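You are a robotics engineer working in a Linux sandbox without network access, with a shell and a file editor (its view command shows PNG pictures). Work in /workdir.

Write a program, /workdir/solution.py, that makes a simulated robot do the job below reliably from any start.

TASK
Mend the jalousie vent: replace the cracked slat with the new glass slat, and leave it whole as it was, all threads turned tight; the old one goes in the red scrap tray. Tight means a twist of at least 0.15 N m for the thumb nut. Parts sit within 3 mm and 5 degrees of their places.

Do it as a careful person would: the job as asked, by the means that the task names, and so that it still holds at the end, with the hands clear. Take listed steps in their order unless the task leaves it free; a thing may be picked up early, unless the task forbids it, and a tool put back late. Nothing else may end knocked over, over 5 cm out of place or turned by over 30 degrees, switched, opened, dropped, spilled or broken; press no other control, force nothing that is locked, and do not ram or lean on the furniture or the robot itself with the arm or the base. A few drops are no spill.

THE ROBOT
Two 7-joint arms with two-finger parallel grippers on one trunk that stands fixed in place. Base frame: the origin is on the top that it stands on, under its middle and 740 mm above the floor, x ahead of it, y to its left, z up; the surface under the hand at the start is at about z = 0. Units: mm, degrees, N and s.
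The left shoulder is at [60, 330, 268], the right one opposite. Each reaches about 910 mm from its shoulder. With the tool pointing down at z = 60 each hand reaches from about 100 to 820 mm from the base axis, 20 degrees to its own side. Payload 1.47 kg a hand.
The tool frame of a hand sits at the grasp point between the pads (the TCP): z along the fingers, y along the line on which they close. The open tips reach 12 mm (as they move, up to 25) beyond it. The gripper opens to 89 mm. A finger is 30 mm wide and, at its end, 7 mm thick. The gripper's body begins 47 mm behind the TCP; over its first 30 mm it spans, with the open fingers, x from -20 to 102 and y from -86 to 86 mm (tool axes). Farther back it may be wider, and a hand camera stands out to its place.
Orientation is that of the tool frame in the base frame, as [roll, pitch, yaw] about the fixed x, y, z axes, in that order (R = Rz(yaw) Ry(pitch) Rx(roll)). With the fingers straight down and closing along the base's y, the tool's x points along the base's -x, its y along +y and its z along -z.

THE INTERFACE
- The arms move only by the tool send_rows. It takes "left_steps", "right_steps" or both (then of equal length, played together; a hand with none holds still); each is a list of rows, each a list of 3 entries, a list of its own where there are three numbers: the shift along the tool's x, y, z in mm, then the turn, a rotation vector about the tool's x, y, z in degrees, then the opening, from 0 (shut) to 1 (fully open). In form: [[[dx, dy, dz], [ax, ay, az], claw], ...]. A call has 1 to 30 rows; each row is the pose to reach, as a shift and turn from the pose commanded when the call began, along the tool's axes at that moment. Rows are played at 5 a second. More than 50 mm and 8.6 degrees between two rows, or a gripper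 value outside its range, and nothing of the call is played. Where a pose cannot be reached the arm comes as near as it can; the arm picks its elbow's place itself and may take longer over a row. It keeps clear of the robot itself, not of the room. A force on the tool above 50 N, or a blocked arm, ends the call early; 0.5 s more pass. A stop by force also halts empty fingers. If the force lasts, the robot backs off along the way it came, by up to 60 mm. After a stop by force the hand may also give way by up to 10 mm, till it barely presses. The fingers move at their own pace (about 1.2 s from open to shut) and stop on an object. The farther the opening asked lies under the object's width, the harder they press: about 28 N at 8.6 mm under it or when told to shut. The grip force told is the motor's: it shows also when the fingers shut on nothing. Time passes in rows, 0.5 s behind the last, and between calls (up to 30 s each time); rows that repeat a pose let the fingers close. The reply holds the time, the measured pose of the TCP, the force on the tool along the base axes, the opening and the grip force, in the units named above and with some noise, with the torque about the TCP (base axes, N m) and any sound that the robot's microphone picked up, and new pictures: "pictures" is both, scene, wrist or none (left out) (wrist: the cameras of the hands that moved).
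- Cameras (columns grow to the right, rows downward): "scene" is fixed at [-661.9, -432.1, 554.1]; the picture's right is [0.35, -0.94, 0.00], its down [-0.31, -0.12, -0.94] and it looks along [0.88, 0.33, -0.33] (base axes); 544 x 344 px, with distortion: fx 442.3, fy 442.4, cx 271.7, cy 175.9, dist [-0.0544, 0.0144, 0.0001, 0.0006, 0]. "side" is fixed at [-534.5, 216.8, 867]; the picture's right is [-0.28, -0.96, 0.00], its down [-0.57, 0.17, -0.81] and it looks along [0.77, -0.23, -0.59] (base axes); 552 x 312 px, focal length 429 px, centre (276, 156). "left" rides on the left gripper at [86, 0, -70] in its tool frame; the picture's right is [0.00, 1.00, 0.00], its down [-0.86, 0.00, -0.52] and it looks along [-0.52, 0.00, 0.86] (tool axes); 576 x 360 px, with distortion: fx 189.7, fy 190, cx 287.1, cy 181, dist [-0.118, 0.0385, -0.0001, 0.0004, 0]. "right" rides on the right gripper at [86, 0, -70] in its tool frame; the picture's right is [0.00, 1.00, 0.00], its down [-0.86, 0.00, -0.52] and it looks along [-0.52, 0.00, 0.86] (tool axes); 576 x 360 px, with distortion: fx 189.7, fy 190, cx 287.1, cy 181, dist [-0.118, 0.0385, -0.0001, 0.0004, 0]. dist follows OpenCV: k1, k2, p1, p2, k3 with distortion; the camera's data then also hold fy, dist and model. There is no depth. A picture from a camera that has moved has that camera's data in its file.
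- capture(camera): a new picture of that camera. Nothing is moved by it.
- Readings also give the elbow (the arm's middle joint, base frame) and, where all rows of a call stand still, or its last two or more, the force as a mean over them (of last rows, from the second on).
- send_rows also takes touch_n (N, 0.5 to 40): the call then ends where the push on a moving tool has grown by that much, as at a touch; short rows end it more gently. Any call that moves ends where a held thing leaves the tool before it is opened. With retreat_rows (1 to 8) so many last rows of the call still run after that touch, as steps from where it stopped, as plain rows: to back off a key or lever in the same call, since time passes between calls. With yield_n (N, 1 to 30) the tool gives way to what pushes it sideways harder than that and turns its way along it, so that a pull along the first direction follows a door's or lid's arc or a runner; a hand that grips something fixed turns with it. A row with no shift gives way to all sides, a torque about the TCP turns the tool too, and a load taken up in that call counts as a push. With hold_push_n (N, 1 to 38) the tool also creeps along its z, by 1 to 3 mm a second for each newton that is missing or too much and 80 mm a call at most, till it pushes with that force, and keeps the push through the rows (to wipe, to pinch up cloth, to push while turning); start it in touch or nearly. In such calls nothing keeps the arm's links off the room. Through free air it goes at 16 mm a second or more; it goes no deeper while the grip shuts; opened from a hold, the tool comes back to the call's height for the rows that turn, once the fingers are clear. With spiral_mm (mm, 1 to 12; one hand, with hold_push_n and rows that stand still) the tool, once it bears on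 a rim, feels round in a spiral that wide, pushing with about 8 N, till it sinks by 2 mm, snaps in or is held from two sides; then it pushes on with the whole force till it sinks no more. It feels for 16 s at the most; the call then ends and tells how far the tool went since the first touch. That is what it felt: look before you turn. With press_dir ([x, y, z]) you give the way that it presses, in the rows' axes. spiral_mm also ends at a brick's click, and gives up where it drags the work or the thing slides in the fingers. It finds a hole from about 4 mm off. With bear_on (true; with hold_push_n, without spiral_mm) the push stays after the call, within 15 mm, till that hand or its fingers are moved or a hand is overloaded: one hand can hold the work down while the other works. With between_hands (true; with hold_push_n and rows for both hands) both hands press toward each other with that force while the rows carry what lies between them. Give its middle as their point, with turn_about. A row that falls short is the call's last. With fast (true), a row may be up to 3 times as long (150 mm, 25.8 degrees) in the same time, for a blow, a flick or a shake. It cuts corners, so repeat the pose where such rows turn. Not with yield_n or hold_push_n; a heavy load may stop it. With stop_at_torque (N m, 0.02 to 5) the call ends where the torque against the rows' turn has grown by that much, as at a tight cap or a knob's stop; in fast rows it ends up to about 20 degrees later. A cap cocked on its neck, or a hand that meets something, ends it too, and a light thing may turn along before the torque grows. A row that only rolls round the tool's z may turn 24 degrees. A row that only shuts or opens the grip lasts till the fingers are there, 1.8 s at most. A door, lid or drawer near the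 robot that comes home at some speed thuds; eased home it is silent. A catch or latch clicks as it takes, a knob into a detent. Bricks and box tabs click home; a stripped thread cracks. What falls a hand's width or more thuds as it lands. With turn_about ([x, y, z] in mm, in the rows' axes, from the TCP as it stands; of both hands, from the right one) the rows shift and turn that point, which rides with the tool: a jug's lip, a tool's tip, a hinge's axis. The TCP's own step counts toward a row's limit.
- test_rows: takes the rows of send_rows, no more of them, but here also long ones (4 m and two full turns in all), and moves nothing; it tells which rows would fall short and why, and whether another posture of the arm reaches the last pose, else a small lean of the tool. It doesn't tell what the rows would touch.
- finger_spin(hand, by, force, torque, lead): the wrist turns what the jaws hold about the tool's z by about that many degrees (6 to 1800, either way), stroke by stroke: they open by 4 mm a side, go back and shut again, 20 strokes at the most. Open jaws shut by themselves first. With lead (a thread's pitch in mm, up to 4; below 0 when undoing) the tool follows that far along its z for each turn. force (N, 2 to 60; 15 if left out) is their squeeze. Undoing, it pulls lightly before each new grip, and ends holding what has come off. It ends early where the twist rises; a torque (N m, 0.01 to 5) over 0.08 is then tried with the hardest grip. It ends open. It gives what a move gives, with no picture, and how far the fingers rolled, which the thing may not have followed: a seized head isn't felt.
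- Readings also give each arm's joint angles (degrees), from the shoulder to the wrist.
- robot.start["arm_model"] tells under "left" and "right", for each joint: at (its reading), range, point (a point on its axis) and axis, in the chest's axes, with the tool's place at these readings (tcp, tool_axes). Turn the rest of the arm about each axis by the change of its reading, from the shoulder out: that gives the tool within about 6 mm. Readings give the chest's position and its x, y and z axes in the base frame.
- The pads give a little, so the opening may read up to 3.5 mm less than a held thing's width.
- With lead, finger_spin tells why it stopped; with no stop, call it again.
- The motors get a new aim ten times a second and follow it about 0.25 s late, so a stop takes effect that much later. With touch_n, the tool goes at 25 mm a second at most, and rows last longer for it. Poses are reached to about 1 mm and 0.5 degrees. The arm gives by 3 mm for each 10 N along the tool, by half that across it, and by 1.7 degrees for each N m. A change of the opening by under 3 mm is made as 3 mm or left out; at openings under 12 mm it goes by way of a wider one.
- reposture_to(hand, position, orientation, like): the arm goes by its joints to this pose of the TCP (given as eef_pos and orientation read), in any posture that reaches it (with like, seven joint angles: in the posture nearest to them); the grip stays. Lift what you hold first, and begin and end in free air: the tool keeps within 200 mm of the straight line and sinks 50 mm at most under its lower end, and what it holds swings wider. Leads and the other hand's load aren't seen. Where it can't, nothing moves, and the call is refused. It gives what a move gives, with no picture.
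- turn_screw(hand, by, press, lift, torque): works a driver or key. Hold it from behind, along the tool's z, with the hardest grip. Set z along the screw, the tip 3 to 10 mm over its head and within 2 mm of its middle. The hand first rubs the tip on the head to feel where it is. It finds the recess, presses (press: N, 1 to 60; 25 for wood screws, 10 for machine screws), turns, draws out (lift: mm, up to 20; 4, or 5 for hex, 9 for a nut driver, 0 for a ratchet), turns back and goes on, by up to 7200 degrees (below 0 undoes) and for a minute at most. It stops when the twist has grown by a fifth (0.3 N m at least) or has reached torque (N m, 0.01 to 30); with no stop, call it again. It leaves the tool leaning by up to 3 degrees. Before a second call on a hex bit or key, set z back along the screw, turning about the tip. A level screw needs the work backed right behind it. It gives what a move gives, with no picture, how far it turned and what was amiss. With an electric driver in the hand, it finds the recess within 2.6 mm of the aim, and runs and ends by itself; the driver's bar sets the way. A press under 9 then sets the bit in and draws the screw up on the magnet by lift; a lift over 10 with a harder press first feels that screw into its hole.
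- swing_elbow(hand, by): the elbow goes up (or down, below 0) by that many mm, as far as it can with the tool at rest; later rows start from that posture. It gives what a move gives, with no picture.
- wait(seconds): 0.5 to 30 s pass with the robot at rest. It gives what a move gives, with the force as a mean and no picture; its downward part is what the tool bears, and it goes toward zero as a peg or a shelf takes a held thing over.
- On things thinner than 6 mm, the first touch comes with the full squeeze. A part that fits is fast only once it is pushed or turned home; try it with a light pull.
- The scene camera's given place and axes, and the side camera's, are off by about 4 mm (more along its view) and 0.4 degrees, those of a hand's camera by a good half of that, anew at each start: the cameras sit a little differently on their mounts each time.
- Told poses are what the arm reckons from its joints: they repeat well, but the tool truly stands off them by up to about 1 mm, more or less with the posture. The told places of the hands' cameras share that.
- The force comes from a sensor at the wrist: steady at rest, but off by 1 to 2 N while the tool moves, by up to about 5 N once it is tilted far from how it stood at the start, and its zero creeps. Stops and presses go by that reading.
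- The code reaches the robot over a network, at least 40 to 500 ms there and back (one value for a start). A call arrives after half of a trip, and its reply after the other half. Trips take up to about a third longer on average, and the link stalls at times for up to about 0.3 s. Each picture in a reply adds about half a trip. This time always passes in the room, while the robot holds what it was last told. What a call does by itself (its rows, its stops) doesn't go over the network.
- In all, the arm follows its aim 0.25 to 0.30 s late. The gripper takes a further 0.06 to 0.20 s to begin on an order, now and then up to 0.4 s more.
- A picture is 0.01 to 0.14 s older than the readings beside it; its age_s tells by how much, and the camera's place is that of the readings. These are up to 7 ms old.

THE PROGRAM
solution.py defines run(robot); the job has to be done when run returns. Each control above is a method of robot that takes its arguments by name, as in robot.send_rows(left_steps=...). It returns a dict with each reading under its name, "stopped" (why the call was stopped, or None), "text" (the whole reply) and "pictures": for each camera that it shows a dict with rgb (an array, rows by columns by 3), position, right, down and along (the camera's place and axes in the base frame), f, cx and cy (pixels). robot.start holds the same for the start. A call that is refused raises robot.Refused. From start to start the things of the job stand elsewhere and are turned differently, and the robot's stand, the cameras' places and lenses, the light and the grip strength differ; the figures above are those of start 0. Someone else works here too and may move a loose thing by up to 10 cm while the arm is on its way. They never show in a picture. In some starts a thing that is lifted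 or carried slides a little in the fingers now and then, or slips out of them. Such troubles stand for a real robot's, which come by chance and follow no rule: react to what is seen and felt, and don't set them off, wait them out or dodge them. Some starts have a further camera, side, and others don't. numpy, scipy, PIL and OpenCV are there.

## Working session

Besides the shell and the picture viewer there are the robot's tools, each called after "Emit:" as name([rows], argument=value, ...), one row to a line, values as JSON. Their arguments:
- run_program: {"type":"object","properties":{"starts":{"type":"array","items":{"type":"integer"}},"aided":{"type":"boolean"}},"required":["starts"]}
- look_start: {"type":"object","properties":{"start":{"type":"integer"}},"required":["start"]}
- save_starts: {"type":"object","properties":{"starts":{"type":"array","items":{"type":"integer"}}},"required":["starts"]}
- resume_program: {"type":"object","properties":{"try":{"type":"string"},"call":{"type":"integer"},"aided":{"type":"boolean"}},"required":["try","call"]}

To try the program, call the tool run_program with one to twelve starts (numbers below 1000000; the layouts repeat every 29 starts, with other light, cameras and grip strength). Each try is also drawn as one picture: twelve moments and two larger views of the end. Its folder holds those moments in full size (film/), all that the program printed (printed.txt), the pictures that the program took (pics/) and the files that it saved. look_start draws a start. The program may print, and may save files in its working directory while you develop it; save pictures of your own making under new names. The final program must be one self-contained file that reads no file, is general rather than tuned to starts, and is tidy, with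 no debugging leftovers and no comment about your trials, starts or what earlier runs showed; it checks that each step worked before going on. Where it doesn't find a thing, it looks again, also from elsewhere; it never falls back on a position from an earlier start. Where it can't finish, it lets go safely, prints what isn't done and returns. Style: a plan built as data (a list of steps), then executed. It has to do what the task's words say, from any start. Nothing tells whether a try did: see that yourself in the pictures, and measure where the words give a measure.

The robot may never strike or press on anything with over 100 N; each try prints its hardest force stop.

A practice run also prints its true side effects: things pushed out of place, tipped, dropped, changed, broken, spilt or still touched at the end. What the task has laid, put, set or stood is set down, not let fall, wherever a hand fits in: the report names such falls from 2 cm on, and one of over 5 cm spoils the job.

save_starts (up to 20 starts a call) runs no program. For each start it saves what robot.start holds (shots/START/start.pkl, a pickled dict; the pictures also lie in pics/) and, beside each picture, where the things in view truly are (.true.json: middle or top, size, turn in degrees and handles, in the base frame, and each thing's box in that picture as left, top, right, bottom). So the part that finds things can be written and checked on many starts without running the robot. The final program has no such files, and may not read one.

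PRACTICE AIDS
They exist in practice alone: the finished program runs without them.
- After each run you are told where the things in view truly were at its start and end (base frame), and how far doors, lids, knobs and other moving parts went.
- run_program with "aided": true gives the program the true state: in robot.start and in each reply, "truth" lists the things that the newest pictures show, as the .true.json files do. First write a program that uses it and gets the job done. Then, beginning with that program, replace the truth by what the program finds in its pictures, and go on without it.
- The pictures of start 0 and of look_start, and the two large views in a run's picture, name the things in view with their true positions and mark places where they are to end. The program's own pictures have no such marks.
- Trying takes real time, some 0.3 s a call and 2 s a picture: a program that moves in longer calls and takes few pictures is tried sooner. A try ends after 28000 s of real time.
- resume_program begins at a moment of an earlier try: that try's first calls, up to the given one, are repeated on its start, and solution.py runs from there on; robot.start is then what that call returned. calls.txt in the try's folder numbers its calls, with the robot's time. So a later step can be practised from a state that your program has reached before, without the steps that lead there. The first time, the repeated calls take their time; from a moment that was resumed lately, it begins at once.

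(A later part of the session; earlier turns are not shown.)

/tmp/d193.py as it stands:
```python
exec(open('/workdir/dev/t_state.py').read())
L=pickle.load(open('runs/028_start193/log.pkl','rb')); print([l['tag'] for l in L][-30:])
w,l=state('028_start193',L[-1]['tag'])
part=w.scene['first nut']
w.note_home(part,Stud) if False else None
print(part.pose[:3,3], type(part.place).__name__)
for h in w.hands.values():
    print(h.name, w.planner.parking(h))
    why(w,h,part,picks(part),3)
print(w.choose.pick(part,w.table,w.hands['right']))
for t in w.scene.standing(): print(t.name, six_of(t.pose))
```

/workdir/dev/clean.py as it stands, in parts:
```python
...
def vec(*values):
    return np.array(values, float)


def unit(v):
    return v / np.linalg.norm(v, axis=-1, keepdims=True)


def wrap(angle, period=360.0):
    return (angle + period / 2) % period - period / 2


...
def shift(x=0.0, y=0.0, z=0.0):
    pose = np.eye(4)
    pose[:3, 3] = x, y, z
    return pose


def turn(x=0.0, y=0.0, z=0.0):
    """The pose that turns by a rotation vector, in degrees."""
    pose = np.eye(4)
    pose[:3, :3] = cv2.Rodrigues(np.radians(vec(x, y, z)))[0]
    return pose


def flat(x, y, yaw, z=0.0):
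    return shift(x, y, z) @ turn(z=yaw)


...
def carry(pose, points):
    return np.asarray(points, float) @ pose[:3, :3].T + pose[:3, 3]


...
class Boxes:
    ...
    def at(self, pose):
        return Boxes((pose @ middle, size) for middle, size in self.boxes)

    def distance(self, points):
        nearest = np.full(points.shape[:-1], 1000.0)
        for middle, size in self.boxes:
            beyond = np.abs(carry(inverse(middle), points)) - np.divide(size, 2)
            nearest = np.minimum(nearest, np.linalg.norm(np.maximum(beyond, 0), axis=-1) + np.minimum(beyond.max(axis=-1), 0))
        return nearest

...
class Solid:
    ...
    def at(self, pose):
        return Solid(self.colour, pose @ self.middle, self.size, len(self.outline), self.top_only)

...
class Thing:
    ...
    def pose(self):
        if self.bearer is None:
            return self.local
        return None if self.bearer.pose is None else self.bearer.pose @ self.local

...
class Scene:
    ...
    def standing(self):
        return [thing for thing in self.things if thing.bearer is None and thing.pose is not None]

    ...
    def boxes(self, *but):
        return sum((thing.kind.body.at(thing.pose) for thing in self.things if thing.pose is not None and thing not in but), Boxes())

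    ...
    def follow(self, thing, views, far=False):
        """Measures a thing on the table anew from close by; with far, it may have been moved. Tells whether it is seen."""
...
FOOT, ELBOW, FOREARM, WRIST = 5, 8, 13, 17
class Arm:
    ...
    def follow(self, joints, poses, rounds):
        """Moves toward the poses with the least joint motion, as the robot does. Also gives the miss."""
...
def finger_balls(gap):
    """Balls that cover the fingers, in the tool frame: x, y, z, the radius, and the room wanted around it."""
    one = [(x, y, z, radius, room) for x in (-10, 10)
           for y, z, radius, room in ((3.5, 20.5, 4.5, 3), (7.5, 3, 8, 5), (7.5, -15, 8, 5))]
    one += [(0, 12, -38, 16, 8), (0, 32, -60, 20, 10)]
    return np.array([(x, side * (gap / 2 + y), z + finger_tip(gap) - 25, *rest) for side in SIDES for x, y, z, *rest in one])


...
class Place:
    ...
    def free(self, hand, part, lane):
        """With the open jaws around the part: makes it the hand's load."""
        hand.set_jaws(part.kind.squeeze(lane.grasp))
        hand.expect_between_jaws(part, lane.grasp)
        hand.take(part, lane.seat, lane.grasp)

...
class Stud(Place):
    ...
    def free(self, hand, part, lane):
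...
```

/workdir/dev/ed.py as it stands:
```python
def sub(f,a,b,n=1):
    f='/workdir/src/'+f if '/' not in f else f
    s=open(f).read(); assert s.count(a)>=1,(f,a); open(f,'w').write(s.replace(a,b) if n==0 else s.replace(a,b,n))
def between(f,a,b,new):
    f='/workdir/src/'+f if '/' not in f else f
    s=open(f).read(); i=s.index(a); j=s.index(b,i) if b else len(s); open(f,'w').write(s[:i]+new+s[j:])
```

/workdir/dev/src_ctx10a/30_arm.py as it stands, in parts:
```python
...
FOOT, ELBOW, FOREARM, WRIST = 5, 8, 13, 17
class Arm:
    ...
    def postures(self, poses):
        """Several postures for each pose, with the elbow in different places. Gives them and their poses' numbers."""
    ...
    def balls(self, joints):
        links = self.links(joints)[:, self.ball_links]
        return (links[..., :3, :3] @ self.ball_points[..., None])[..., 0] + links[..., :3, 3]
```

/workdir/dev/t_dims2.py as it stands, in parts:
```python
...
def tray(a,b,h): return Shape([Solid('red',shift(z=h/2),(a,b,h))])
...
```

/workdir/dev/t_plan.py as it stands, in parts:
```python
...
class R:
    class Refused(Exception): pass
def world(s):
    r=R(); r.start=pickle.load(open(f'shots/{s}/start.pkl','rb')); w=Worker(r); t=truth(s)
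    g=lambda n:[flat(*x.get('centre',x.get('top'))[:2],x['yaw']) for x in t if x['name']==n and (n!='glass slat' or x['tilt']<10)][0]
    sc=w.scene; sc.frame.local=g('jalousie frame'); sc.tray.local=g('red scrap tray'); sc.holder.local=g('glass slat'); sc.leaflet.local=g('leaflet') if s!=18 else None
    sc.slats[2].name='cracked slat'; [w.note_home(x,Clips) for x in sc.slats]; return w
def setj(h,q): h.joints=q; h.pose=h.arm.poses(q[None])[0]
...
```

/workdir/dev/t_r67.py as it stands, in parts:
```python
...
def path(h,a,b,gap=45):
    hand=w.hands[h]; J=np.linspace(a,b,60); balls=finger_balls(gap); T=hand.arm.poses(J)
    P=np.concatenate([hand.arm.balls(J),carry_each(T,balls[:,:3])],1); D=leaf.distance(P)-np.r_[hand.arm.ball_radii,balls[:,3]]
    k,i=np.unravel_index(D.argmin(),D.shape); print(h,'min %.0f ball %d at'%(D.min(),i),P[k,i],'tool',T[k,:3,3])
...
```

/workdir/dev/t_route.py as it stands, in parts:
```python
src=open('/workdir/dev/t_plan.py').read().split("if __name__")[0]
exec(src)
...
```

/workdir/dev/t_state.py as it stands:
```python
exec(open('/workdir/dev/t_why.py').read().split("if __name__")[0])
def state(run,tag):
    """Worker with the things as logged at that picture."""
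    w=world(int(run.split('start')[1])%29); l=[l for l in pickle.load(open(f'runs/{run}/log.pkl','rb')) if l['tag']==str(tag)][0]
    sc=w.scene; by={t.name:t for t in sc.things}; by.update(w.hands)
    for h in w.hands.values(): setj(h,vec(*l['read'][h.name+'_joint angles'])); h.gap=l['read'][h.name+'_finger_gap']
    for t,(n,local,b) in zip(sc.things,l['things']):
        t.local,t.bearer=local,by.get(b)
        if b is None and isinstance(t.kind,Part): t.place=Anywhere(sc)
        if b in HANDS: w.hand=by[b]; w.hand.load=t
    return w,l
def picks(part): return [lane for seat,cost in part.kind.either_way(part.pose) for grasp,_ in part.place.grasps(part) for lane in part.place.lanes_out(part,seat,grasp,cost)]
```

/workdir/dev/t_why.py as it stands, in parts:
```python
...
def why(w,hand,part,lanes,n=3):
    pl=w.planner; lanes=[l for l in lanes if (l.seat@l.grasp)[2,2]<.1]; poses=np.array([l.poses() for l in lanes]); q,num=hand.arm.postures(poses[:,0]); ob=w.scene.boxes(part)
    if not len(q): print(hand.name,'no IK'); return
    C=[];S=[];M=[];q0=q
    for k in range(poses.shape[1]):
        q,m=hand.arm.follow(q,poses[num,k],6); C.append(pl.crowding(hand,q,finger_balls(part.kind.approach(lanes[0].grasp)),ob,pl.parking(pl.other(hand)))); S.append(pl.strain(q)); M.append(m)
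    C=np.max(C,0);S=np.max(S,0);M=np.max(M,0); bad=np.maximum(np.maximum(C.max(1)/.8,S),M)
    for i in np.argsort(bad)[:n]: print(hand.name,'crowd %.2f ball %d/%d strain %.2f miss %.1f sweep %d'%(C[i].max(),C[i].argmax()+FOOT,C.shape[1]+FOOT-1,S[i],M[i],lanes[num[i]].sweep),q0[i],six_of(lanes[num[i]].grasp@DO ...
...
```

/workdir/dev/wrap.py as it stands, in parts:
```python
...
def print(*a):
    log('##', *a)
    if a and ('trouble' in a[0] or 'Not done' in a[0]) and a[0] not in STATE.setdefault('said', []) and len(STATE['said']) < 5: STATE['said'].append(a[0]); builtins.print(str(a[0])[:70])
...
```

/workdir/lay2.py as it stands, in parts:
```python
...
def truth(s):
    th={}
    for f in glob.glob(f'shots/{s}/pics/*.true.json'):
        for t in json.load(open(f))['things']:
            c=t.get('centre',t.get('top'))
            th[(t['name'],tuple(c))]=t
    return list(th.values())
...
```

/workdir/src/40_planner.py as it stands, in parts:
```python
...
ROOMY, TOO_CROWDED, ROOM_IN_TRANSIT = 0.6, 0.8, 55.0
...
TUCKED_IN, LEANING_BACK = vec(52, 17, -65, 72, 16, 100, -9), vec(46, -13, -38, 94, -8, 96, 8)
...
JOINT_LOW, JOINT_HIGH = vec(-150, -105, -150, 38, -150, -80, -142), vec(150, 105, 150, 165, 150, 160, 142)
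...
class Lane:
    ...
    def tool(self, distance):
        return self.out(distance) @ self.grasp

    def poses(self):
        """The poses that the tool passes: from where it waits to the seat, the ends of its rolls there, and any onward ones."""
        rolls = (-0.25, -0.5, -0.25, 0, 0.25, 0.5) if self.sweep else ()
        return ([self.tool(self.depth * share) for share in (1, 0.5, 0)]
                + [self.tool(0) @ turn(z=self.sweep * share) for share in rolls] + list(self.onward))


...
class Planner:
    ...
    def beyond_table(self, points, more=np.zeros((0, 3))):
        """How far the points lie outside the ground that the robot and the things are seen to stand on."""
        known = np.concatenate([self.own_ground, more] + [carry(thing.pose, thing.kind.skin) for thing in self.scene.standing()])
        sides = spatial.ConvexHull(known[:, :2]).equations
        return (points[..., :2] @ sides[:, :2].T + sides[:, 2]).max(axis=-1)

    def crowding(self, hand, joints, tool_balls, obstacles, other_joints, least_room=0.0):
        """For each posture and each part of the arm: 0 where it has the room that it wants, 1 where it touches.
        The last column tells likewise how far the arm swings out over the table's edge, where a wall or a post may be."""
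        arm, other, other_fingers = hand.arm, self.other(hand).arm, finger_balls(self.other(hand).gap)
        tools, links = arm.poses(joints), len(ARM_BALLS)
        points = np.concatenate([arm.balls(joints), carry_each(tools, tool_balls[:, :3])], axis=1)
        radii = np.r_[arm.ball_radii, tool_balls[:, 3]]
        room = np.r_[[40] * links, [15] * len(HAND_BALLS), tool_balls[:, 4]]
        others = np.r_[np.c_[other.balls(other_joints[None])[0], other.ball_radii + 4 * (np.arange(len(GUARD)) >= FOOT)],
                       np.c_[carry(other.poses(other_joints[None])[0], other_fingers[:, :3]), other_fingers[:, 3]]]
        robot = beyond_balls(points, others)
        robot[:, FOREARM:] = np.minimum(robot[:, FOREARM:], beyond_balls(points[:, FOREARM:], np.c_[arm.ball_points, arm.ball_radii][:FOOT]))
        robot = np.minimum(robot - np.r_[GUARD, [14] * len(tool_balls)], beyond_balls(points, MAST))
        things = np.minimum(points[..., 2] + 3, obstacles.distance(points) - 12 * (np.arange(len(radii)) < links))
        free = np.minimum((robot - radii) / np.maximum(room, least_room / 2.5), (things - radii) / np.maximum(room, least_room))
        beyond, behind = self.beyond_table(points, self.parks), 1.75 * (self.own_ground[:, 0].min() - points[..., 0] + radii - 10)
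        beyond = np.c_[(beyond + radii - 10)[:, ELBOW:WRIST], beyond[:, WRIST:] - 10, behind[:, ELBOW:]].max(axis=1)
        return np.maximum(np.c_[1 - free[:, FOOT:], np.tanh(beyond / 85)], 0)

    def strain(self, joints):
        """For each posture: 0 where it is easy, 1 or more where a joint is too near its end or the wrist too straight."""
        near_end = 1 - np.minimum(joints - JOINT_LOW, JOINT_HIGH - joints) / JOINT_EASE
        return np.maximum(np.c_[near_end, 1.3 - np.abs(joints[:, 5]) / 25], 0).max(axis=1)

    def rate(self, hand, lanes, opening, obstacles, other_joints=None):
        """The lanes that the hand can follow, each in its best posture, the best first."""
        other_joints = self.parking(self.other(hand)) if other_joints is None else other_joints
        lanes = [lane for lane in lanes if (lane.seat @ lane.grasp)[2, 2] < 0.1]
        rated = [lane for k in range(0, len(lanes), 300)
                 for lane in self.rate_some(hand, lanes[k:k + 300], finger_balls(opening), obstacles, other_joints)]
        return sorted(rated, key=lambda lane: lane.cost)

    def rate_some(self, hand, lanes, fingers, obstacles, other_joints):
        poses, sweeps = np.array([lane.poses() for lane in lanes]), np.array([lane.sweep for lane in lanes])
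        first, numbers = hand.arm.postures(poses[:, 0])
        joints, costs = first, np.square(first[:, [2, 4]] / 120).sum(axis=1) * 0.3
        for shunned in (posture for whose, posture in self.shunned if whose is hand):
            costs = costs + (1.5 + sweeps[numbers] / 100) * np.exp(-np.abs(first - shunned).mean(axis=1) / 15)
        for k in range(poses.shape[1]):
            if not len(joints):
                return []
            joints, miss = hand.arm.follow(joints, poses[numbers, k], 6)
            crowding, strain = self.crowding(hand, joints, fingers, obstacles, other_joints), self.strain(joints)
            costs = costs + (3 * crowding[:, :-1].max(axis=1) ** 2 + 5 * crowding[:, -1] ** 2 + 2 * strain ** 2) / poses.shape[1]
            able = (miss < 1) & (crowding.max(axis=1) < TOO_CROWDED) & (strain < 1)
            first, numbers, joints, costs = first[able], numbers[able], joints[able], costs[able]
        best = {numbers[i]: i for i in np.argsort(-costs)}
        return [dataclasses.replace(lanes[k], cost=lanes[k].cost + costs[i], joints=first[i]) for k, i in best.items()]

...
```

```bash
cd /workdir; sed -n 200,314p src/50_places.py; cat >> /tmp/d193.py <<'E'
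h=w.hands['right']
np.set_printoptions(precision=1)
q=vec(75,59,0,37,0,84,-59)
for j4 in (25,28,30,33,37,42,50):
    q[3]=j4; b=h.arm.balls(q[None])[0]; print(j4, np.linalg.norm(b[WRIST]-h.arm.shoulder))
lane=[l for l in picks(part)][0]
for d in (0,20,40,60,80):
    Q,n=h.arm.postures(np.array([l.tool(d) for l in picks(part)])); print(d,lane.depth,len(Q),Q[:,3].max() if len(Q) else None)
E
python /tmp/d193.py | tail -12; python - <<'E'
import glob,re,sys
sys.path.insert(0,'/workdir')
from lay2 import truth
print([ (x['name'],x.get('centre',x.get('top'))) for x in truth(19) if 'frame' in x['name']])
E
cat src/30_arm.py
```

```text
        return levelled(lying) if part.kind is not SLAT and in_the_open else None


class Tray(Ground):
    """A slat is stood on its edge by one long wall of the tray, leaning far over."""
    depth, near = 70.0, 12.0

    def seats(self, hand, part):
        return [(self.base.pose @ side @ turn(z=yaw) @ shift(43 - 1.2 * abs(yaw), 0, 6.5 + lift) @ turn(y=-lean) @ turn(z=90) @ alike,
                 max(50 - lean, 0) / 10 + lift / 6 + abs(yaw) / 20)
                for side in TRAY.alike for alike in SLAT.alike for yaw in (0, -7, 7)
                for lean, lift in ((35, 0), (45, 0), (52, 0), (58, 8), (64, 16))]

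    def enter(self, hand, part, lane):
        self.lay_down(hand, part, lane, self, self.base.pose @ flat(0, 0, 90, 7) @ turn(x=90) @ inverse(SLAT.middle))

    def shows(self, part, view):
        floor = carry(self.base.pose, lattice(np.linspace(-45, 45, 10), np.linspace(-80, 80, 17), 10))
        glass, red = (evidence([view], colour, floor, self.scene.boxes(part)).sum() for colour in ("glass", "red"))
        return glass > 0.3 * (glass + red)

    def holds(self, part, pose):
        x, y, z = np.abs((inverse(self.base.pose) @ pose @ part.kind.middle)[:3, 3])
        return pose if part.name == "cracked slat" and x < 30 and y < 40 and z < 30 else None


class Clips(Place):
    """The pair of clips on the rails that hold one slat."""
    kind, depth, near = SLAT, 90.0, 46.0

    def enter(self, hand, part, lane):
        if not self.lower(hand, lane, 7, pace=2.5, touch=6):
            self.lower(hand, lane, -10, touch=5)
        self.expect_seated(part, lane, within=20)
        hand.let_go(self, lane.seat)


class Posts(Place):
    """The keeper bar rests on two posts, with their studs through its holes."""
    tips = STUD_TOP - POST_TOP
    kind, depth, near = BAR, tips + 35, tips + 4

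    def enter(self, hand, part, lane):
        if self.lower(hand, lane, self.tips - 10, pace=1.2):
            hand.feel_for_hole(push=5, radius=3)
        if self.height(part, lane) > 2:
            self.lower(hand, lane, -5, touch=4)
        self.expect_seated(part, lane, within=7)
        hand.let_go(self, self.base.pose @ self.seat)


class Stud(Place):
    """A thumb nut on its stud. The hand turns it in strokes, and lets it guide where the next stroke begins."""
    tip = STUD_TOP - BAR_TOP
    kind, depth, near, loose = NUT, tip + 35, tip + 4, THREAD
    pitch, loose_jaws, tight, most_turns = 1.0, 38.0, 0.24, 12

    def lanes_in(self, part, seat, grasp, cost=0.0):
        straight = super().lanes_in(part, seat, grasp, cost)[0]
        return [dataclasses.replace(straight, sweep=sweep, cost=cost + 120 / sweep)
                for sweep in (240, 168, 96, 48) if tilt_of(grasp @ DOWN) < 12]

    def stroke(self, hand, part, lane, degrees, **options):
        """Grips the nut and turns it. Tells whether the twist ended that, and how far the nut bends the tool aside."""
        rest, hand.opening = hand.force, part.kind.squeeze(lane.grasp)
        stopped = hand.roll(degrees, self.pitch, **options)
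        hand.expect_between_jaws(part, lane.grasp)
        return stopped, hand.strain_from(rest)

    def swing_back(self, hand, part, degrees, aside=vec(0, 0, 0)):
        hand.opening = self.loose_jaws
        lower = (inverse(hand.pose) @ part.pose @ part.kind.grasps[0])[2, 3]
        hand.roll(degrees, aside=aside * (0.7, 0.7, 1) + lower * UP)

    def free(self, hand, part, lane):
        self.swing_back(hand, part, lane.sweep / 2)
        for _ in range(math.ceil(self.most_turns * 360 / lane.sweep)):
            rest = hand.force
            _, aside = self.stroke(hand, part, lane, -lane.sweep)
            turned = hand.pose
            hand.play([vec(0, 0, -1.5, 0, 0, 0)] * 2)
            if hand.strain_from(rest)[2] < 0.6 and not hand.move(raised(turned, 7), pace=1, touch_n=4):
                hand.take(part, self.base.pose @ self.seat @ shift(z=THREAD + 7), lane.grasp)
                return
            part.local[2, 3] = min(part.local[2, 3] + self.pitch * lane.sweep / 360, BAR_TOP + THREAD)
            self.swing_back(hand, part, lane.sweep, np.r_[aside[:2], hand.strain_from(rest)[2]])
        raise Trouble(f"the {part.name} doesn't come off")

    def enter(self, hand, part, lane):
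        self.lower(hand, lane, THREAD - 1.5, pace=1.2)
        if self.height(part, lane) > THREAD + 2:
            hand.feel_for_hole(push=4, radius=3)
        self.expect_seated(part, lane, within=THREAD + 2.5)
        hand.let_go(self, lane.out(THREAD))
        self.scene.follow(self.base, [hand.look()])
        hand.settle(part.pose @ part.kind.grasps[0])
        self.tighten(hand, part, lane)

    def tighten(self, hand, part, lane):
        """Turns till the twist stops a stroke, and proves that by a slow one that is stopped as well."""
        self.swing_back(hand, part, -lane.sweep / 2)
        stopped = False
        for _ in range(math.ceil(self.most_turns * 360 / lane.sweep)):
            start, proving = hand.pose, stopped
            degrees = min(lane.sweep, 48) if proving else lane.sweep
            stopped, aside = self.stroke(hand, part, lane, degrees, pace=4 if proving else 24, stop_at_torque=self.tight)
            angle = wrap(six_of(inverse(start) @ hand.pose)[5] - degrees / 2) + degrees / 2
            part.local[2, 3] = max(part.local[2, 3] - self.pitch * angle / 360, BAR_TOP)
            if proving and stopped:
                if part.local[2, 3] > BAR_TOP + THREAD / 2:
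                    raise Trouble(f"the {part.name} jams before it is down")
                part.local[2, 3] = BAR_TOP
                return
            self.swing_back(hand, part, -angle, aside)
        raise Trouble(f"the {part.name} doesn't get tight")
25 673.9418323271437
28 673.3393277750249
30 672.6849540093552
33 671.3248572557918
37 668.8063919204377
42 664.5299560473077
50 655.1011409734066
0 49.5 336 47.02337624228653
20 49.5 336 43.90703326077815
40 49.5 336 39.519544463189135
60 49.5 336 32.2460223390334
80 49.5 0 None
[('jalousie frame', [275.0, 207.0, 53.0])]


# ---------------------------------------------------------------- the arms

HANDS = ("left", "right")
OTHER = {"left": "right", "right": "left"}
OUTWARD = {"left": 1.0, "right": -1.0}

# Balls that cover the upright right arm: link, then x, y, z from the shoulder, then the radius.
ARM_BALLS = np.array([
    (0, 0, 0, -258, 66), (0, 0, 0, -188, 50), (0, 0, 0, -118, 50), (1, 0, 0, -58, 52), (1, 0, 0, 0, 56),
    (2, 0, 80, 0, 58), (2, 0, 72, 72, 54), (2, 0, 25, 142, 52), (3, 0, 0, 212, 48), (3, 40, 0, 282, 54),
    (4, 52, -85, 293, 52), (4, 10, -75, 347, 50), (4, -25, -15, 392, 48), (4, -25, 0, 452, 44),
    (5, -25, 0, 512, 44), (5, -25, 0, 572, 44), (5, -25, -25, 635, 44), (6, -50, 20, 635, 44),
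    (6, -101, 0, 627, 46), (6, -101, 0, 702, 42)], float)
# Balls that cover the gripper's body and its camera, in the tool frame.
HAND_BALLS = np.array([
    (0, 0, -140, 42), (0, 0, -100, 44), (0, 28, -82, 30), (0, -28, -82, 30), (86, 0, -72, 20), (55, 0, -110, 16),
    (-40, 0, -105, 26)], float)
FOOT, ELBOW, FOREARM, WRIST = 5, 8, 13, 17


class Arm:
    """The kinematics of one arm. All methods work on many postures at once."""

    def __init__(self, start, hand):
        model = start["arm_model"][hand]
        chest, tool = np.eye(4), np.eye(4)
        chest[:3, :3], chest[:3, 3] = np.transpose(start["chest axes"]), start["chest position"]
        tool[:3, :3], tool[:3, 3] = np.transpose(model["tool_axes"]), model["tcp"]
        self.side = OUTWARD[hand]
        self.limits = np.array(model["range"])
        self.set_joints(carry(chest, model["point"]), unit(np.array(model["axis"]) @ chest[:3, :3].T))
        upright = self.links(-np.array([model["at"]]))[0]
        self.tool = upright[7] @ chest @ tool
        self.set_joints(*self.joint_lines(upright))
        self.shoulder = vec(*self.points[0, :2], self.points[1, 2])
        self.ball_links = np.r_[ARM_BALLS[:, 0].astype(int), [7] * len(HAND_BALLS)]
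        self.ball_points = np.r_[self.shoulder + ARM_BALLS[:, 1:4] * (1, -self.side, 1), carry(self.tool, HAND_BALLS[:, :3])]
        self.ball_radii = np.r_[ARM_BALLS[:, 4], HAND_BALLS[:, 3]]

    def set_joints(self, points, axes):
        self.points, self.axes = points, axes
        self.twists = np.zeros((7, 4, 4))
        self.twists[:, :3, :3] = np.cross(np.eye(3), axes[:, None])
        self.twists[:, :3, 3] = np.cross(points, axes)

    def joint_lines(self, links):
        turns = links[..., :7, :3, :3]
        return (turns @ self.points[..., None])[..., 0] + links[..., :7, :3, 3], (turns @ self.axes[..., None])[..., 0]

    def links(self, joints):
        angle = np.radians(joints)[..., None, None]
        links = np.tile(np.eye(4), (len(joints), 8, 1, 1))
        links[:, 1:] += np.sin(angle) * self.twists + (1 - np.cos(angle)) * (self.twists @ self.twists)
        for i in range(2, 8):
            links[:, i] = links[:, i - 1] @ links[:, i]
        return links

    def poses(self, joints):
        return self.links(joints)[:, 7] @ self.tool

    def follow(self, joints, poses, rounds):
        """Moves toward the poses with the least joint motion, as the robot does. Also gives the miss."""
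        for done in range(rounds + 1):
            links = self.links(joints)
            tool = links[:, 7] @ self.tool
            spin = 0.5 * np.cross(tool[:, :3, :3], poses[..., :3, :3], axisa=-2, axisb=-2).sum(axis=1)
            error = np.concatenate([(poses[..., :3, 3] - tool[:, :3, 3]) / 300, spin], axis=1)
            if done == rounds:
                flipped = np.sum(tool[:, :3, :3] * poses[..., :3, :3], axis=(1, 2)) < 2
                return joints, 300 * np.linalg.norm(error, axis=1) + 1000 * flipped
            points, axes = self.joint_lines(links)
            moves = np.concatenate([np.cross(axes, tool[:, None, :3, 3] - points) / 300, axes], axis=2)
            step = np.degrees(moves @ np.linalg.solve(moves.transpose(0, 2, 1) @ moves + 1e-3 * np.eye(6), error[..., None]))[..., 0]
            joints = joints + step / np.maximum(1, np.abs(step).max(axis=1, keepdims=True) / 20)

    def postures(self, poses):
        """Several postures for each pose, with the elbow in different places. Gives them and their poses' numbers."""
        swings = vec(-75, -50, -25, 0, 25, 50, 75)
        number, swing = np.repeat(np.arange(len(poses)), len(swings)), np.tile(swings, len(poses))
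        wrist = poses[number, :3, 3] - 247 * poses[number, :3, 2] - self.shoulder
        joints = np.tile(vec(0, 20, 0, 105, 0, 55, 0), (len(number), 1))
        joints[:, 0] = self.axes[0, 2] * (np.degrees(np.arctan2(wrist[:, 1], wrist[:, 0])) + 0.7 * swing)
        joints[:, 2] = -self.axes[2, 2] * swing
        now, wanted = self.poses(joints), poses[number]
        roll = np.sum(np.cross(now[:, :3, 0], wanted[:, :3, 0]) * wanted[:, :3, 2], axis=1)
        joints[:, 6] = self.axes[6, 2] * np.degrees(np.arctan2(roll, np.sum(now[:, :3, 0] * wanted[:, :3, 0], axis=1)))
        joints, miss = self.follow(joints, wanted, 14)
        return wrap(joints[miss < 0.5]), number[miss < 0.5]

    def reach(self, lane):
        """The posture at the end of a lane."""
        return self.follow(lane.joints[None], lane.tool(0), 12)[0][0]

    def balls(self, joints):
        links = self.links(joints)[:, self.ball_links]
        return (links[..., :3, :3] @ self.ball_points[..., None])[..., 0] + links[..., :3, 3]
```

```bash
cd /workdir; cp -r src dev/src_ctx11a; cat dev/ed.py; python - <<'E'
import sys; sys.path.insert(0,'dev')
from ed import *
sub('src/40_planner.py',"""            able = (miss < 1) & (crowding.max(axis=1) < TOO_CROWDED) & (strain < 1)
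""","""            costs = costs + 40 * np.maximum(np.maximum(crowding.max(axis=1) / TOO_CROWDED, strain) - 1, 0)
            able = (miss < 1) & (crowding.max(axis=1) < TOO_CROWDED + 0.04) & (strain < 1.16)
""")
E
python - <<'E'
import re
s=open('/workdir/dev/t_plan.py').read()
s=s.replace("def world(s):\n    r=R();","def world(s):\n    seed,s=s,s%29\n    r=R();")
s=s.replace("    sc.slats[2].name='cracked slat'","""    P=float(os.environ.get('PERT',0)); rng=np.random.default_rng(seed)
    if P:
        T=[x for x in sc.standing()]; base=[x.local for x in T]
        gap0=min(a.kind.body.at(a.pose).distance(carry(b.pose,b.kind.skin)).min() for a in T for b in T if a is not b)
        for _ in range(200):
            for x,b in zip(T,base): x.local=shift(*rng.uniform(-P,P,2),0)@b@turn(z=rng.uniform(-P,P)/2)
            if min(a.kind.body.at(a.pose).distance(carry(b.pose,b.kind.skin)).min() for a in T for b in T if a is not b)>min(gap0-3,25): break
    sc.slats[2].name='cracked slat'""")
open('/workdir/dev/t_plan.py','w').write(s)
E
./build.sh; python /tmp/d193.py | sed -n 10,10p | cut -c1-200; (PERT=4 timeout 560 python dev/t_plan.py 19 48 77 106 135 164 11 40 69 98 8 37 66 3 32 61 20 49 78 | cut -c1-170)
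```

```text
def sub(f,a,b,n=1):
    f='/workdir/src/'+f if '/' not in f else f
    s=open(f).read(); assert s.count(a)>=1,(f,a); open(f,'w').write(s.replace(a,b) if n==0 else s.replace(a,b,n))
def between(f,a,b,new):
    f='/workdir/src/'+f if '/' not in f else f
    s=open(f).read(); i=s.index(a); j=s.index(b,i) if b else len(s); open(f,'w').write(s[:i]+new+s[j:])
2120 solution.py
smoke ok
right crowd 0.78 ball 24/43 strain 1.06 miss 0.0 sweep 96 [ 75.  59.  -0.  37.   0.  84. -59.] [0. 0.]
19  4s 8 n102/120 v1.4 v0.0 FAIL undo the first thumb nut: cannot unpack non-iterable NoneType object
48 30s 49 n44/38 v1.3 v0.0 R2/1 R1/0 R0/2 R0/0b52 L2/0s70 R0/0 R0/2 R0/1
77 29s 47 n39/42 v1.2 v0.0 R5/1 R1/0 R0/2 R0/0b52 L2/0s70 R0/0 R0/5 R0/1
106 30s 48 n35/38 v1.1 v0.0 R1/1 R1/0 R0/2 R0/0b52 L2/0s70 R0/0 R0/1 R0/1
135 30s 47 n48/42 v1.2 v0.0 R1/1 R1/0 R0/2 R0/0b52 L2/0s70 R0/0 R0/1 R0/1
164 30s 49 n35/42 v1.3 v0.0 R1/1 R1/0 R0/2 R0/0b52 L2/0s70 R0/0 R0/1 R0/1
11 29s 48 n60/30 v1.1 v0.0 R4/2s48 R1/1 R0/2 R0/0b52 L1/0s70 R1/0 R0/4s48 R0/1
40 29s 47 n56/39 v1.0 v0.0 R3/2s48 R1/1 R0/1 R0/0b52 L1/0s70 R0/0 R0/3s48 R0/1
69 29s 48 n63/39 v1.0 v0.0 R3/2s48 R1/1 R0/1 R0/0b52 L1/0s70 R1/0 R0/3s48 R0/1
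98 30s 47 n66/30 v1.0 v0.0 R2/2s96 R1/1 R0/2 R0/0b52 L1/0s70 R1/0 R0/2s96 R0/1
 8 56s 52 n32/22 v2.8 v0.0 L1/2 L1/1 retry L0/8 R0/0b52 R0/0s70 L3/0 L0/1 L0/1
37 51s 54 n47/23 v2.8 v0.0 L1/2 L1/1 L0/6 R0/0b52 R0/0s70 L3/0 L0/1 L0/1
66 57s 54 n29/13 v2.8 v0.0 L1/2 L1/1 retry L0/7 R0/0b52 R0/0s70 L3/0 L0/1 L0/1
 3 37s 60 n37/16 v0.8 v0.0 R2/0 L1/2 L0/12 R0/0b52 R0/0s70 L2/0 R0/2 L0/1
32 24s 52 n48/32 v0.8 v0.0 R2/0 L1/2 L0/11 R0/0b52 R0/0s70 L1/0 R0/2 L0/1
61 71s 51 n39/17 v0.8 v0.0 R2/0 L1/2 retry retry L0/12 R0/0b52 R0/0s70 L2/0 R0/2 L0/1
20 26s 55 n54/29 v1.0 v0.0 R1/0 L1/1 L0/2 R1/0b52 R0/0s70 L0/0 R0/1 L0/1
49 26s 56 n59/27 v0.9 v0.0 R1/0 L1/1 L0/4 R0/0b52 R0/0s70 L0/0 R0/1 L0/1
78 29s 59 n58/27 v0.9 v0.0 R1/0 L1/1 L0/4 R0/0b52 R0/0s70 L0/0 R0/1 L0/1
```

```bash
cd /workdir; cat > /tmp/dead.py <<'E'
exec(open('/workdir/dev/t_state.py').read())
w=world(19); sc=w.scene
print(w.hands['left'].arm.limits.T)
sc.leaflet.local=flat(750,100,-90); sc.holder.local=flat(400,620,0); sc.tray.local=flat(400,-450,0)
part=sc['first nut']; sign=np.sign(part.local[0,3])
for y in range(460,199,-20):
    row=''
    for x in range(140,341,20):
        d=unit(vec(400-x,100-y,0)); yaw=np.degrees(np.arctan2(*( -sign*d)[[1,0]]))
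        sc.frame.local=flat(x,y,yaw)@shift(-part.local[0,3],0,0)
        c=''
        for h in w.hands.values():
            r=w.choose.rate(h,part,picks(part)); c+=(h.name[0] if r and r[0].cost<4 else h.name[0].upper() if r else '.')
        row+=c+' '
    print(y,row,flush=True)
S=[]
for s in range(29):
    w=world(s)
    for n in ('first nut','second nut'):
        p=w.scene[n].pose[:3,3]; S.append((round(np.hypot(p[0]-60,abs(p[1])-330)),s,int(p[0]),int(p[1])))
print(sorted(S)[:10])
E
timeout 560 python /tmp/dead.py
```

```text
[[-175. -116. -175.   -3. -175.  -95. -175.]
 [ 175.  118.  175.  181.  175.  178.  175.]]
460 .. .. .. .. .. .. .. .. .. L. l. 
440 .. .. .. .. .. .. .. .. .. .. L. 
420 .. .. .. .. .. .. .. .. .. .. .. 
400 .. .. .. .. .. .. .. .. .. .. .. 
380 .. .. .. .. .. .. .. .. .. .. .. 
360 .. .. .. .R .. .. .. .. .. .. .. 
340 .. .. .. .r .r .r .r .. .. .. .. 
320 .. .. .. .r .r .r .r .r .r .r .. 
300 .. .. .R .r .r .r .r .r .r .r .r 
280 .. .. .r .r .r .r .r .r .r .r .r 
260 .. .. .r .r .. .r .r .r .r .r .r 
240 .. .r .r .. .r .r .r .r .r .r .r 
220 .r .r .. .. .r .r .r .r .r .r .r 
200 .r .r .. .r .r .r .r .r .r .r .r 
[(133, 11, 177, 267), (181, 19, 239, 347), (199, 8, 258, -320), (202, 20, 258, -296), (206, 17, 249, -249), (299, 8, 159, -47), (311, 9, 271, -101), (320, 3, 377, -289), (325, 22, 258, -72), (326, 12, 382, -284)]
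```

```bash
cd /workdir; cat > /tmp/dead2.py <<'E'
exec(open('/workdir/dev/t_state.py').read())
w=world(19); sc=w.scene
sc.leaflet.local=flat(750,100,-90); sc.holder.local=flat(400,620,0); sc.tray.local=flat(400,-450,0)
part=sc['first nut']; sign=np.sign(part.local[0,3]); h=w.hands['left']
for x,y in ((240,380),(260,400),(280,360),(300,400),(320,380),(340,400),(340,340),(220,440),(280,460)):
    d=unit(vec(400-x,100-y,0)); yaw=np.degrees(np.arctan2(*( -sign*d)[[1,0]]))
    sc.frame.local=flat(x,y,yaw)@shift(-part.local[0,3],0,0)
    print(x,y,int(np.hypot(x-60,y-330)),end=' '); why(w,h,part,picks(part),1)
    lanes=picks(part); poses=np.array([l.poses() for l in lanes]); q,num=h.arm.postures(poses[:,0])
    C=w.planner.crowding(h,q,finger_balls(38),sc.boxes(part),TUCKED_IN); 
    ok=(C[:,:-1].max(1)<.8)&(np.abs(q[:,6])<120)
    for i in np.where(ok)[0][np.argsort(C[ok,-1])][:1]: print('    ',q[i],'last %.2f'%C[i,-1],'elbow',h.arm.balls(q[i:i+1])[0,ELBOW+1:ELBOW+3].round())
E
timeout 560 python /tmp/dead2.py
```

```text
240 380 186 left crowd 1.00 ball 43/43 strain 1.45 miss 0.0 sweep 48 [ 128.   73. -148.  169.   31.   82.  104.] [0. 0.]
     [ 128.   73. -148.  169.   31.   82.  104.] last 1.00 elbow [[ -84.  113.  383.]
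 [-132.  158.  440.]]
260 400 211 left crowd 1.00 ball 43/43 strain 1.30 miss 0.0 sweep 48 [ 122.   65. -145.  166.   32.   77.  125.] [0. 0.]
     [ 122.   65. -145.  166.   32.   77.   95.] last 1.00 elbow [[-50. 113. 416.]
 [-95. 158. 474.]]
280 360 222 left crowd 1.00 ball 43/43 strain 1.23 miss 0.0 sweep 48 [ 133.   62. -144.  165.   33.   75.  107.] [0. 0.]
     [ 133.   62. -144.  165.   33.   75.  107.] last 1.00 elbow [[ -82.  141.  427.]
 [-114.  196.  486.]]
300 400 250 left crowd 0.98 ball 43/43 strain 1.05 miss 0.0 sweep 48 [ 121.   55. -141.  161.   33.   70.  123.] [0. 0.]
     [ 121.   55. -141.  161.   33.   70.   93.] last 0.98 elbow [[-28. 135. 456.]
 [-63. 189. 515.]]
320 380 264 left crowd 0.98 ball 43/43 strain 0.95 miss 0.0 sweep 48 [ 125.   51. -139.  158.   33.   68.   96.] [0. 0.]
     [ 125.   51. -139.  158.   33.   68.   96.] last 0.98 elbow [[-33. 151. 469.]
 [-60. 209. 527.]]
340 400 288 left crowd 0.94 ball 43/43 strain 0.83 miss 0.0 sweep 48 [ 119.   45. -136.  155.   33.   65.  119.] [0. 0.]
     [ 119.   45. -136.  155.   33.   65.  119.] last 0.94 elbow [[ -2. 159. 487.]
 [-28. 219. 544.]]
340 340 280 left crowd 0.98 ball 43/43 strain 1.16 miss 0.0 sweep 96 [ 132.   47. -137.  156.   33.   66.  103.] [0. 0.]
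     [ 132.   47. -137.  156.   33.   66.  103.] last 0.98 elbow [[-45. 172. 481.]
 [-59. 236. 538.]]
220 440 194 left crowd 0.99 ball 43/43 strain 1.41 miss 0.0 sweep 48 [ 109.   71. -147.  168.   31.   81.  113.] [0. 0.]
     [ 109.   71. -147.  168.   31.   81.  113.] last 0.98 elbow [[ -1.  81. 393.]
 [-59. 110. 451.]]
280 460 255 left crowd 0.91 ball 43/43 strain 1.01 miss 0.0 sweep 48 [ 106.   53. -140.  160.   33.   70.  108.] [0. 0.]
     [ 106.   53. -140.  160.   33.   70.  108.] last 0.91 elbow [[ 26. 123. 461.]
 [-20. 168. 520.]]
```

```bash
cd /workdir; python - <<'E'
import sys; sys.path.insert(0,'dev')
from ed import *
between('40_planner.py',"        beyond, behind = self.beyond_table(points, self.parks)","    def strain(","""        beyond = self.beyond_table(points, self.parks) + radii * (np.arange(len(radii)) < WRIST) - 10
        behind = 1.75 * (self.own_ground[:, 0].min() - points[..., 0] + radii - 10)
        by_the_mast = (np.abs(points[..., 1]) + radii < 300) & (points[..., 0] < 60)
        outside = np.minimum(np.maximum(beyond, behind), np.where(by_the_mast, 100, math.inf))[:, ELBOW:].max(axis=1)
        return np.maximum(np.c_[1 - free[:, FOOT:], np.tanh(outside / 85)], 0)

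""")
E
./build.sh; sed -i 's/range(460,199,-20)/range(460,319,-20)/; s/range(140,341,20)/range(200,361,20)/' /tmp/dead.py; timeout 560 python /tmp/dead.py | sed -n 3,10p
```

```text
2122 solution.py
smoke ok
460 .. .. .. L. L. L. L. l. l. 
440 .. .. .. .. L. L. L. L. l. 
420 .. .. .. .. L. L. L. L. L. 
400 .. .. .. .. .. L. L. .. L. 
380 .. .. .. .. .. L. L. .. L. 
360 .R .. .. .. .. L. .. .. L. 
340 .r .r .r .r .. .. .. .. .. 
320 .r .r .r .r .r .r .r .. .. 
```

```bash
cd /workdir; sed -i 's/for x,y in .*:$/for x,y in ((340,380),(320,360),(300,340),(360,340),(260,400),(280,380)):/' /tmp/dead2.py; cat >> /tmp/dead2.py <<'E'
    pose=lanes[0].tool(lanes[0].depth); Q=np.random.default_rng(0).uniform(JOINT_LOW,JOINT_HIGH,(600,7)); Q,m=h.arm.follow(Q,pose,40); Q=wrap(Q[m<.5]); Q[:,6]=0
    C=w.planner.crowding(h,Q,finger_balls(38),sc.boxes(part),TUCKED_IN); S=w.planner.strain(Q); b=np.maximum(C.max(1)/.84,S/1.16)
    for i in np.argsort(b)[:30:12]: print('   any',Q[i],'%.2f %.2f %.2f'%(C[i,:-1].max(),C[i,-1],S[i]),h.arm.balls(Q[i:i+1])[0,ELBOW+2].round())
E
timeout 560 python /tmp/dead2.py | grep -v '^ \['
```

```text
340 380 284 left crowd 0.90 ball 43/43 strain 1.12 miss 0.0 sweep 48 [ 123.   46. -136.  155.   33.   66.  124.] [0. 0.]
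     [ 123.   46. -136.  155.   33.   66. -116.] last 0.83 elbow [[-18. 161. 484.]
   any [-89. -83.  59. 151.  60.  98.   0.] 0.00 0.00 0.43 [ 58.  50. 402.]
   any [  85.   92. -121.  150.   64.  107.    0.] 0.00 0.00 0.59 [ 87.  34. 356.]
   any [-80. -70.  58. 152.  53.  86.   0.] 0.00 0.63 0.49 [ 19.  92. 463.]
320 360 261 left crowd 0.97 ball 43/43 strain 0.97 miss 0.0 sweep 48 [ 129.   52. -139.  159.   33.   69.  101.] [0. 0.]
     [ 129.   52. -139.  159.   33.   69. -109.] last 0.83 elbow [[-49. 157. 466.]
   any [  94.   91. -123.  154.   60.  104.    0.] 0.25 0.37 0.62 [ 36.  37. 365.]
   any [  88.   99. -124.  153.   63.  113.    0.] 0.00 0.00 0.80 [ 65.  25. 321.]
   any [  85.  103. -125.  153.   64.  117.    0.] 0.00 0.00 0.93 [ 80.  22. 300.]
300 340 240 left crowd 0.99 ball 43/43 strain 1.11 miss 0.0 sweep 48 [ 136.   57. -142.  162.   33.   72.  110.] [0. 0.]
     [ 136.   57. -142.  162.   33.   72. -100.] last 0.83 elbow [[ -82.  159.  447.]
   any [ -96.  -49.   63.  144. -134.  -71.    0.] 0.00 0.00 0.74 [ 86. 174. 535.]
   any [-101.  -57.   63.  145. -130.  -77.    0.] 0.00 0.00 0.89 [105. 142. 511.]
   any [ 103.   26. -122.  140. -153.  -57.    0.] 0.00 0.24 1.06 [ 51. 290. 575.]
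360 340 300 left crowd 0.92 ball 43/43 strain 0.95 miss 0.0 sweep 96 [ 129.   43. -134.  153.   33.   64.  100.] [0. 0.]
     [ 129.   43. -134.  153.   33.   64. -110.] last 0.83 elbow [[-26. 180. 494.]
   any [-84. -83.  61. 148.  62.  99.   0.] 0.00 0.38 0.33 [ 35.  52. 403.]
   any [  87.   98. -121.  147.   67.  113.    0.] 0.00 0.00 0.76 [ 76.  26. 328.]
   any [-103.  -34.   79.  130. -142.  -63.    0.] 0.00 0.00 0.86 [115. 253. 563.]
260 400 211 left crowd 0.83 ball 43/43 strain 1.30 miss 0.0 sweep 48 [ 122.   65. -145.  166.   32.   77.  125.] [0. 0.]
     [ 122.   65. -145.  166.   32.   77. -115.] last 0.83 elbow [[-50. 112. 416.]
   any [-110.  -53.   57.  150. -135.  -73.    0.] 0.00 0.00 0.76 [119. 165. 524.]
   any [-113.  -58.   58.  150. -132.  -76.    0.] 0.00 0.00 0.88 [137. 150. 509.]
   any [  82.  103. -129.  160.   56.  115.    0.] 0.00 0.00 0.94 [ 90.  23. 298.]
280 380 225 left crowd 0.83 ball 43/43 strain 1.21 miss 0.0 sweep 48 [ 127.   61. -143.  164.   33.   75.  100.] [0. 0.]
     [ 127.   61. -143.  164.   33.   75. -110.] last 0.83 elbow [[-62. 131. 431.]
   any [  75.   51. -120.  147. -135.  -72.    0.] 0.00 0.00 0.74 [107. 169. 529.]
   any [  89.  100. -127.  159.   58.  112.    0.] 0.13 0.00 0.83 [ 58.  24. 317.]
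   any [  85.  104. -128.  158.   59.  117.    0.] 0.00 0.00 0.97 [ 77.  22. 293.]
```

```bash
cd /workdir; python - <<'E'
import sys; sys.path.insert(0,'dev')
from ed import *
between('40_planner.py',"        beyond = self.beyond_table(points, self.parks) + radii","    def strain(","""        beyond, behind = self.beyond_table(points, self.parks), 1.75 * (self.own_ground[:, 0].min() - points[..., 0] + radii - 10)
        beyond = np.c_[(beyond + radii - 10)[:, ELBOW:WRIST], beyond[:, WRIST:] - 10, behind[:, ELBOW:]].max(axis=1)
        return np.maximum(np.c_[1 - free[:, FOOT:], np.tanh(beyond / 85)], 0)

""")
sub('30_arm.py','''    def postures(self, poses):
        """Several postures for each pose, with the elbow in different places. Gives them and their poses' numbers."""''',
'''    def postures(self, poses, scatter=0.0):
        """Several postures for each pose, with the elbow in different places, and their poses' numbers.
        The more degrees of scatter, the odder they are."""''')
sub('30_arm.py','''        now, wanted = self.poses(joints), poses[number]
''','''        joints[:, :6] += np.random.default_rng(int(scatter)).normal(0, scatter, (len(joints), 6))
        now, wanted = self.poses(joints), poses[number]
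''')
sub('40_planner.py','''        """The lanes that the hand can follow, each in its best posture, the best first."""''',
'''        """The lanes that the hand can follow, each in its best posture, the best first. After much trouble odd postures are tried too."""''')
sub('40_planner.py','''        rated = [lane for k in range(0, len(lanes), 300)
                 for lane in self.rate_some(hand, lanes[k:k + 300], finger_balls(opening), obstacles, other_joints)]
''','''        scatters = (0, 60 + len(self.shunned)) if len(self.shunned) > 1 else (0,)
        rated = [lane for k in range(0, len(lanes), 300) for scatter in scatters
                 for lane in self.rate_some(hand, lanes[k:k + 300], finger_balls(opening), obstacles, other_joints, scatter)]
''')
sub('40_planner.py','''obstacles, other_joints):
        poses, sweeps''','''obstacles, other_joints, scatter):
        poses, sweeps''')
sub('40_planner.py','''hand.arm.postures(poses[:, 0])
        joints, costs = first, np.square(first[:, [2, 4]] / 120).sum(axis=1) * 0.3
''','''hand.arm.postures(poses[:, 0], scatter)
        joints, costs = first, np.square(first[:, [2, 4]] / 120).sum(axis=1) * 0.3 + scatter / 8
''')
E
./build.sh; sed -i 's/^w=world(19); sc=w.scene/w=world(19); sc=w.scene; w.planner.shunned=[(None,None)]*2/; s/r\[0\].cost<4/r[0].cost<12/' /tmp/dead.py; sed -i 's/range(200,361,20)/range(160,361,20)/' /tmp/dead.py; timeout 560 python /tmp/dead.py | sed -n 3,10p
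```

```text
2123 solution.py
smoke ok
460 L. .. L. L. L. l. l. l. l. l. l. 
440 L. L. .. L. L. L. l. l. l. l. l. 
420 .. L. L. L. L. L. l. l. l. l. l. 
400 .. L. L. .. L. L. L. l. l. l. l. 
380 .. .. L. L. L. L. L. l. l. l. l. 
360 .. .. Lr L. L. L. l. l. l. l. l. 
340 .. .. Lr Lr Lr Lr l. l. l. l. l. 
320 .. .. .r .r .r Lr lr lr lr l. l. 
```

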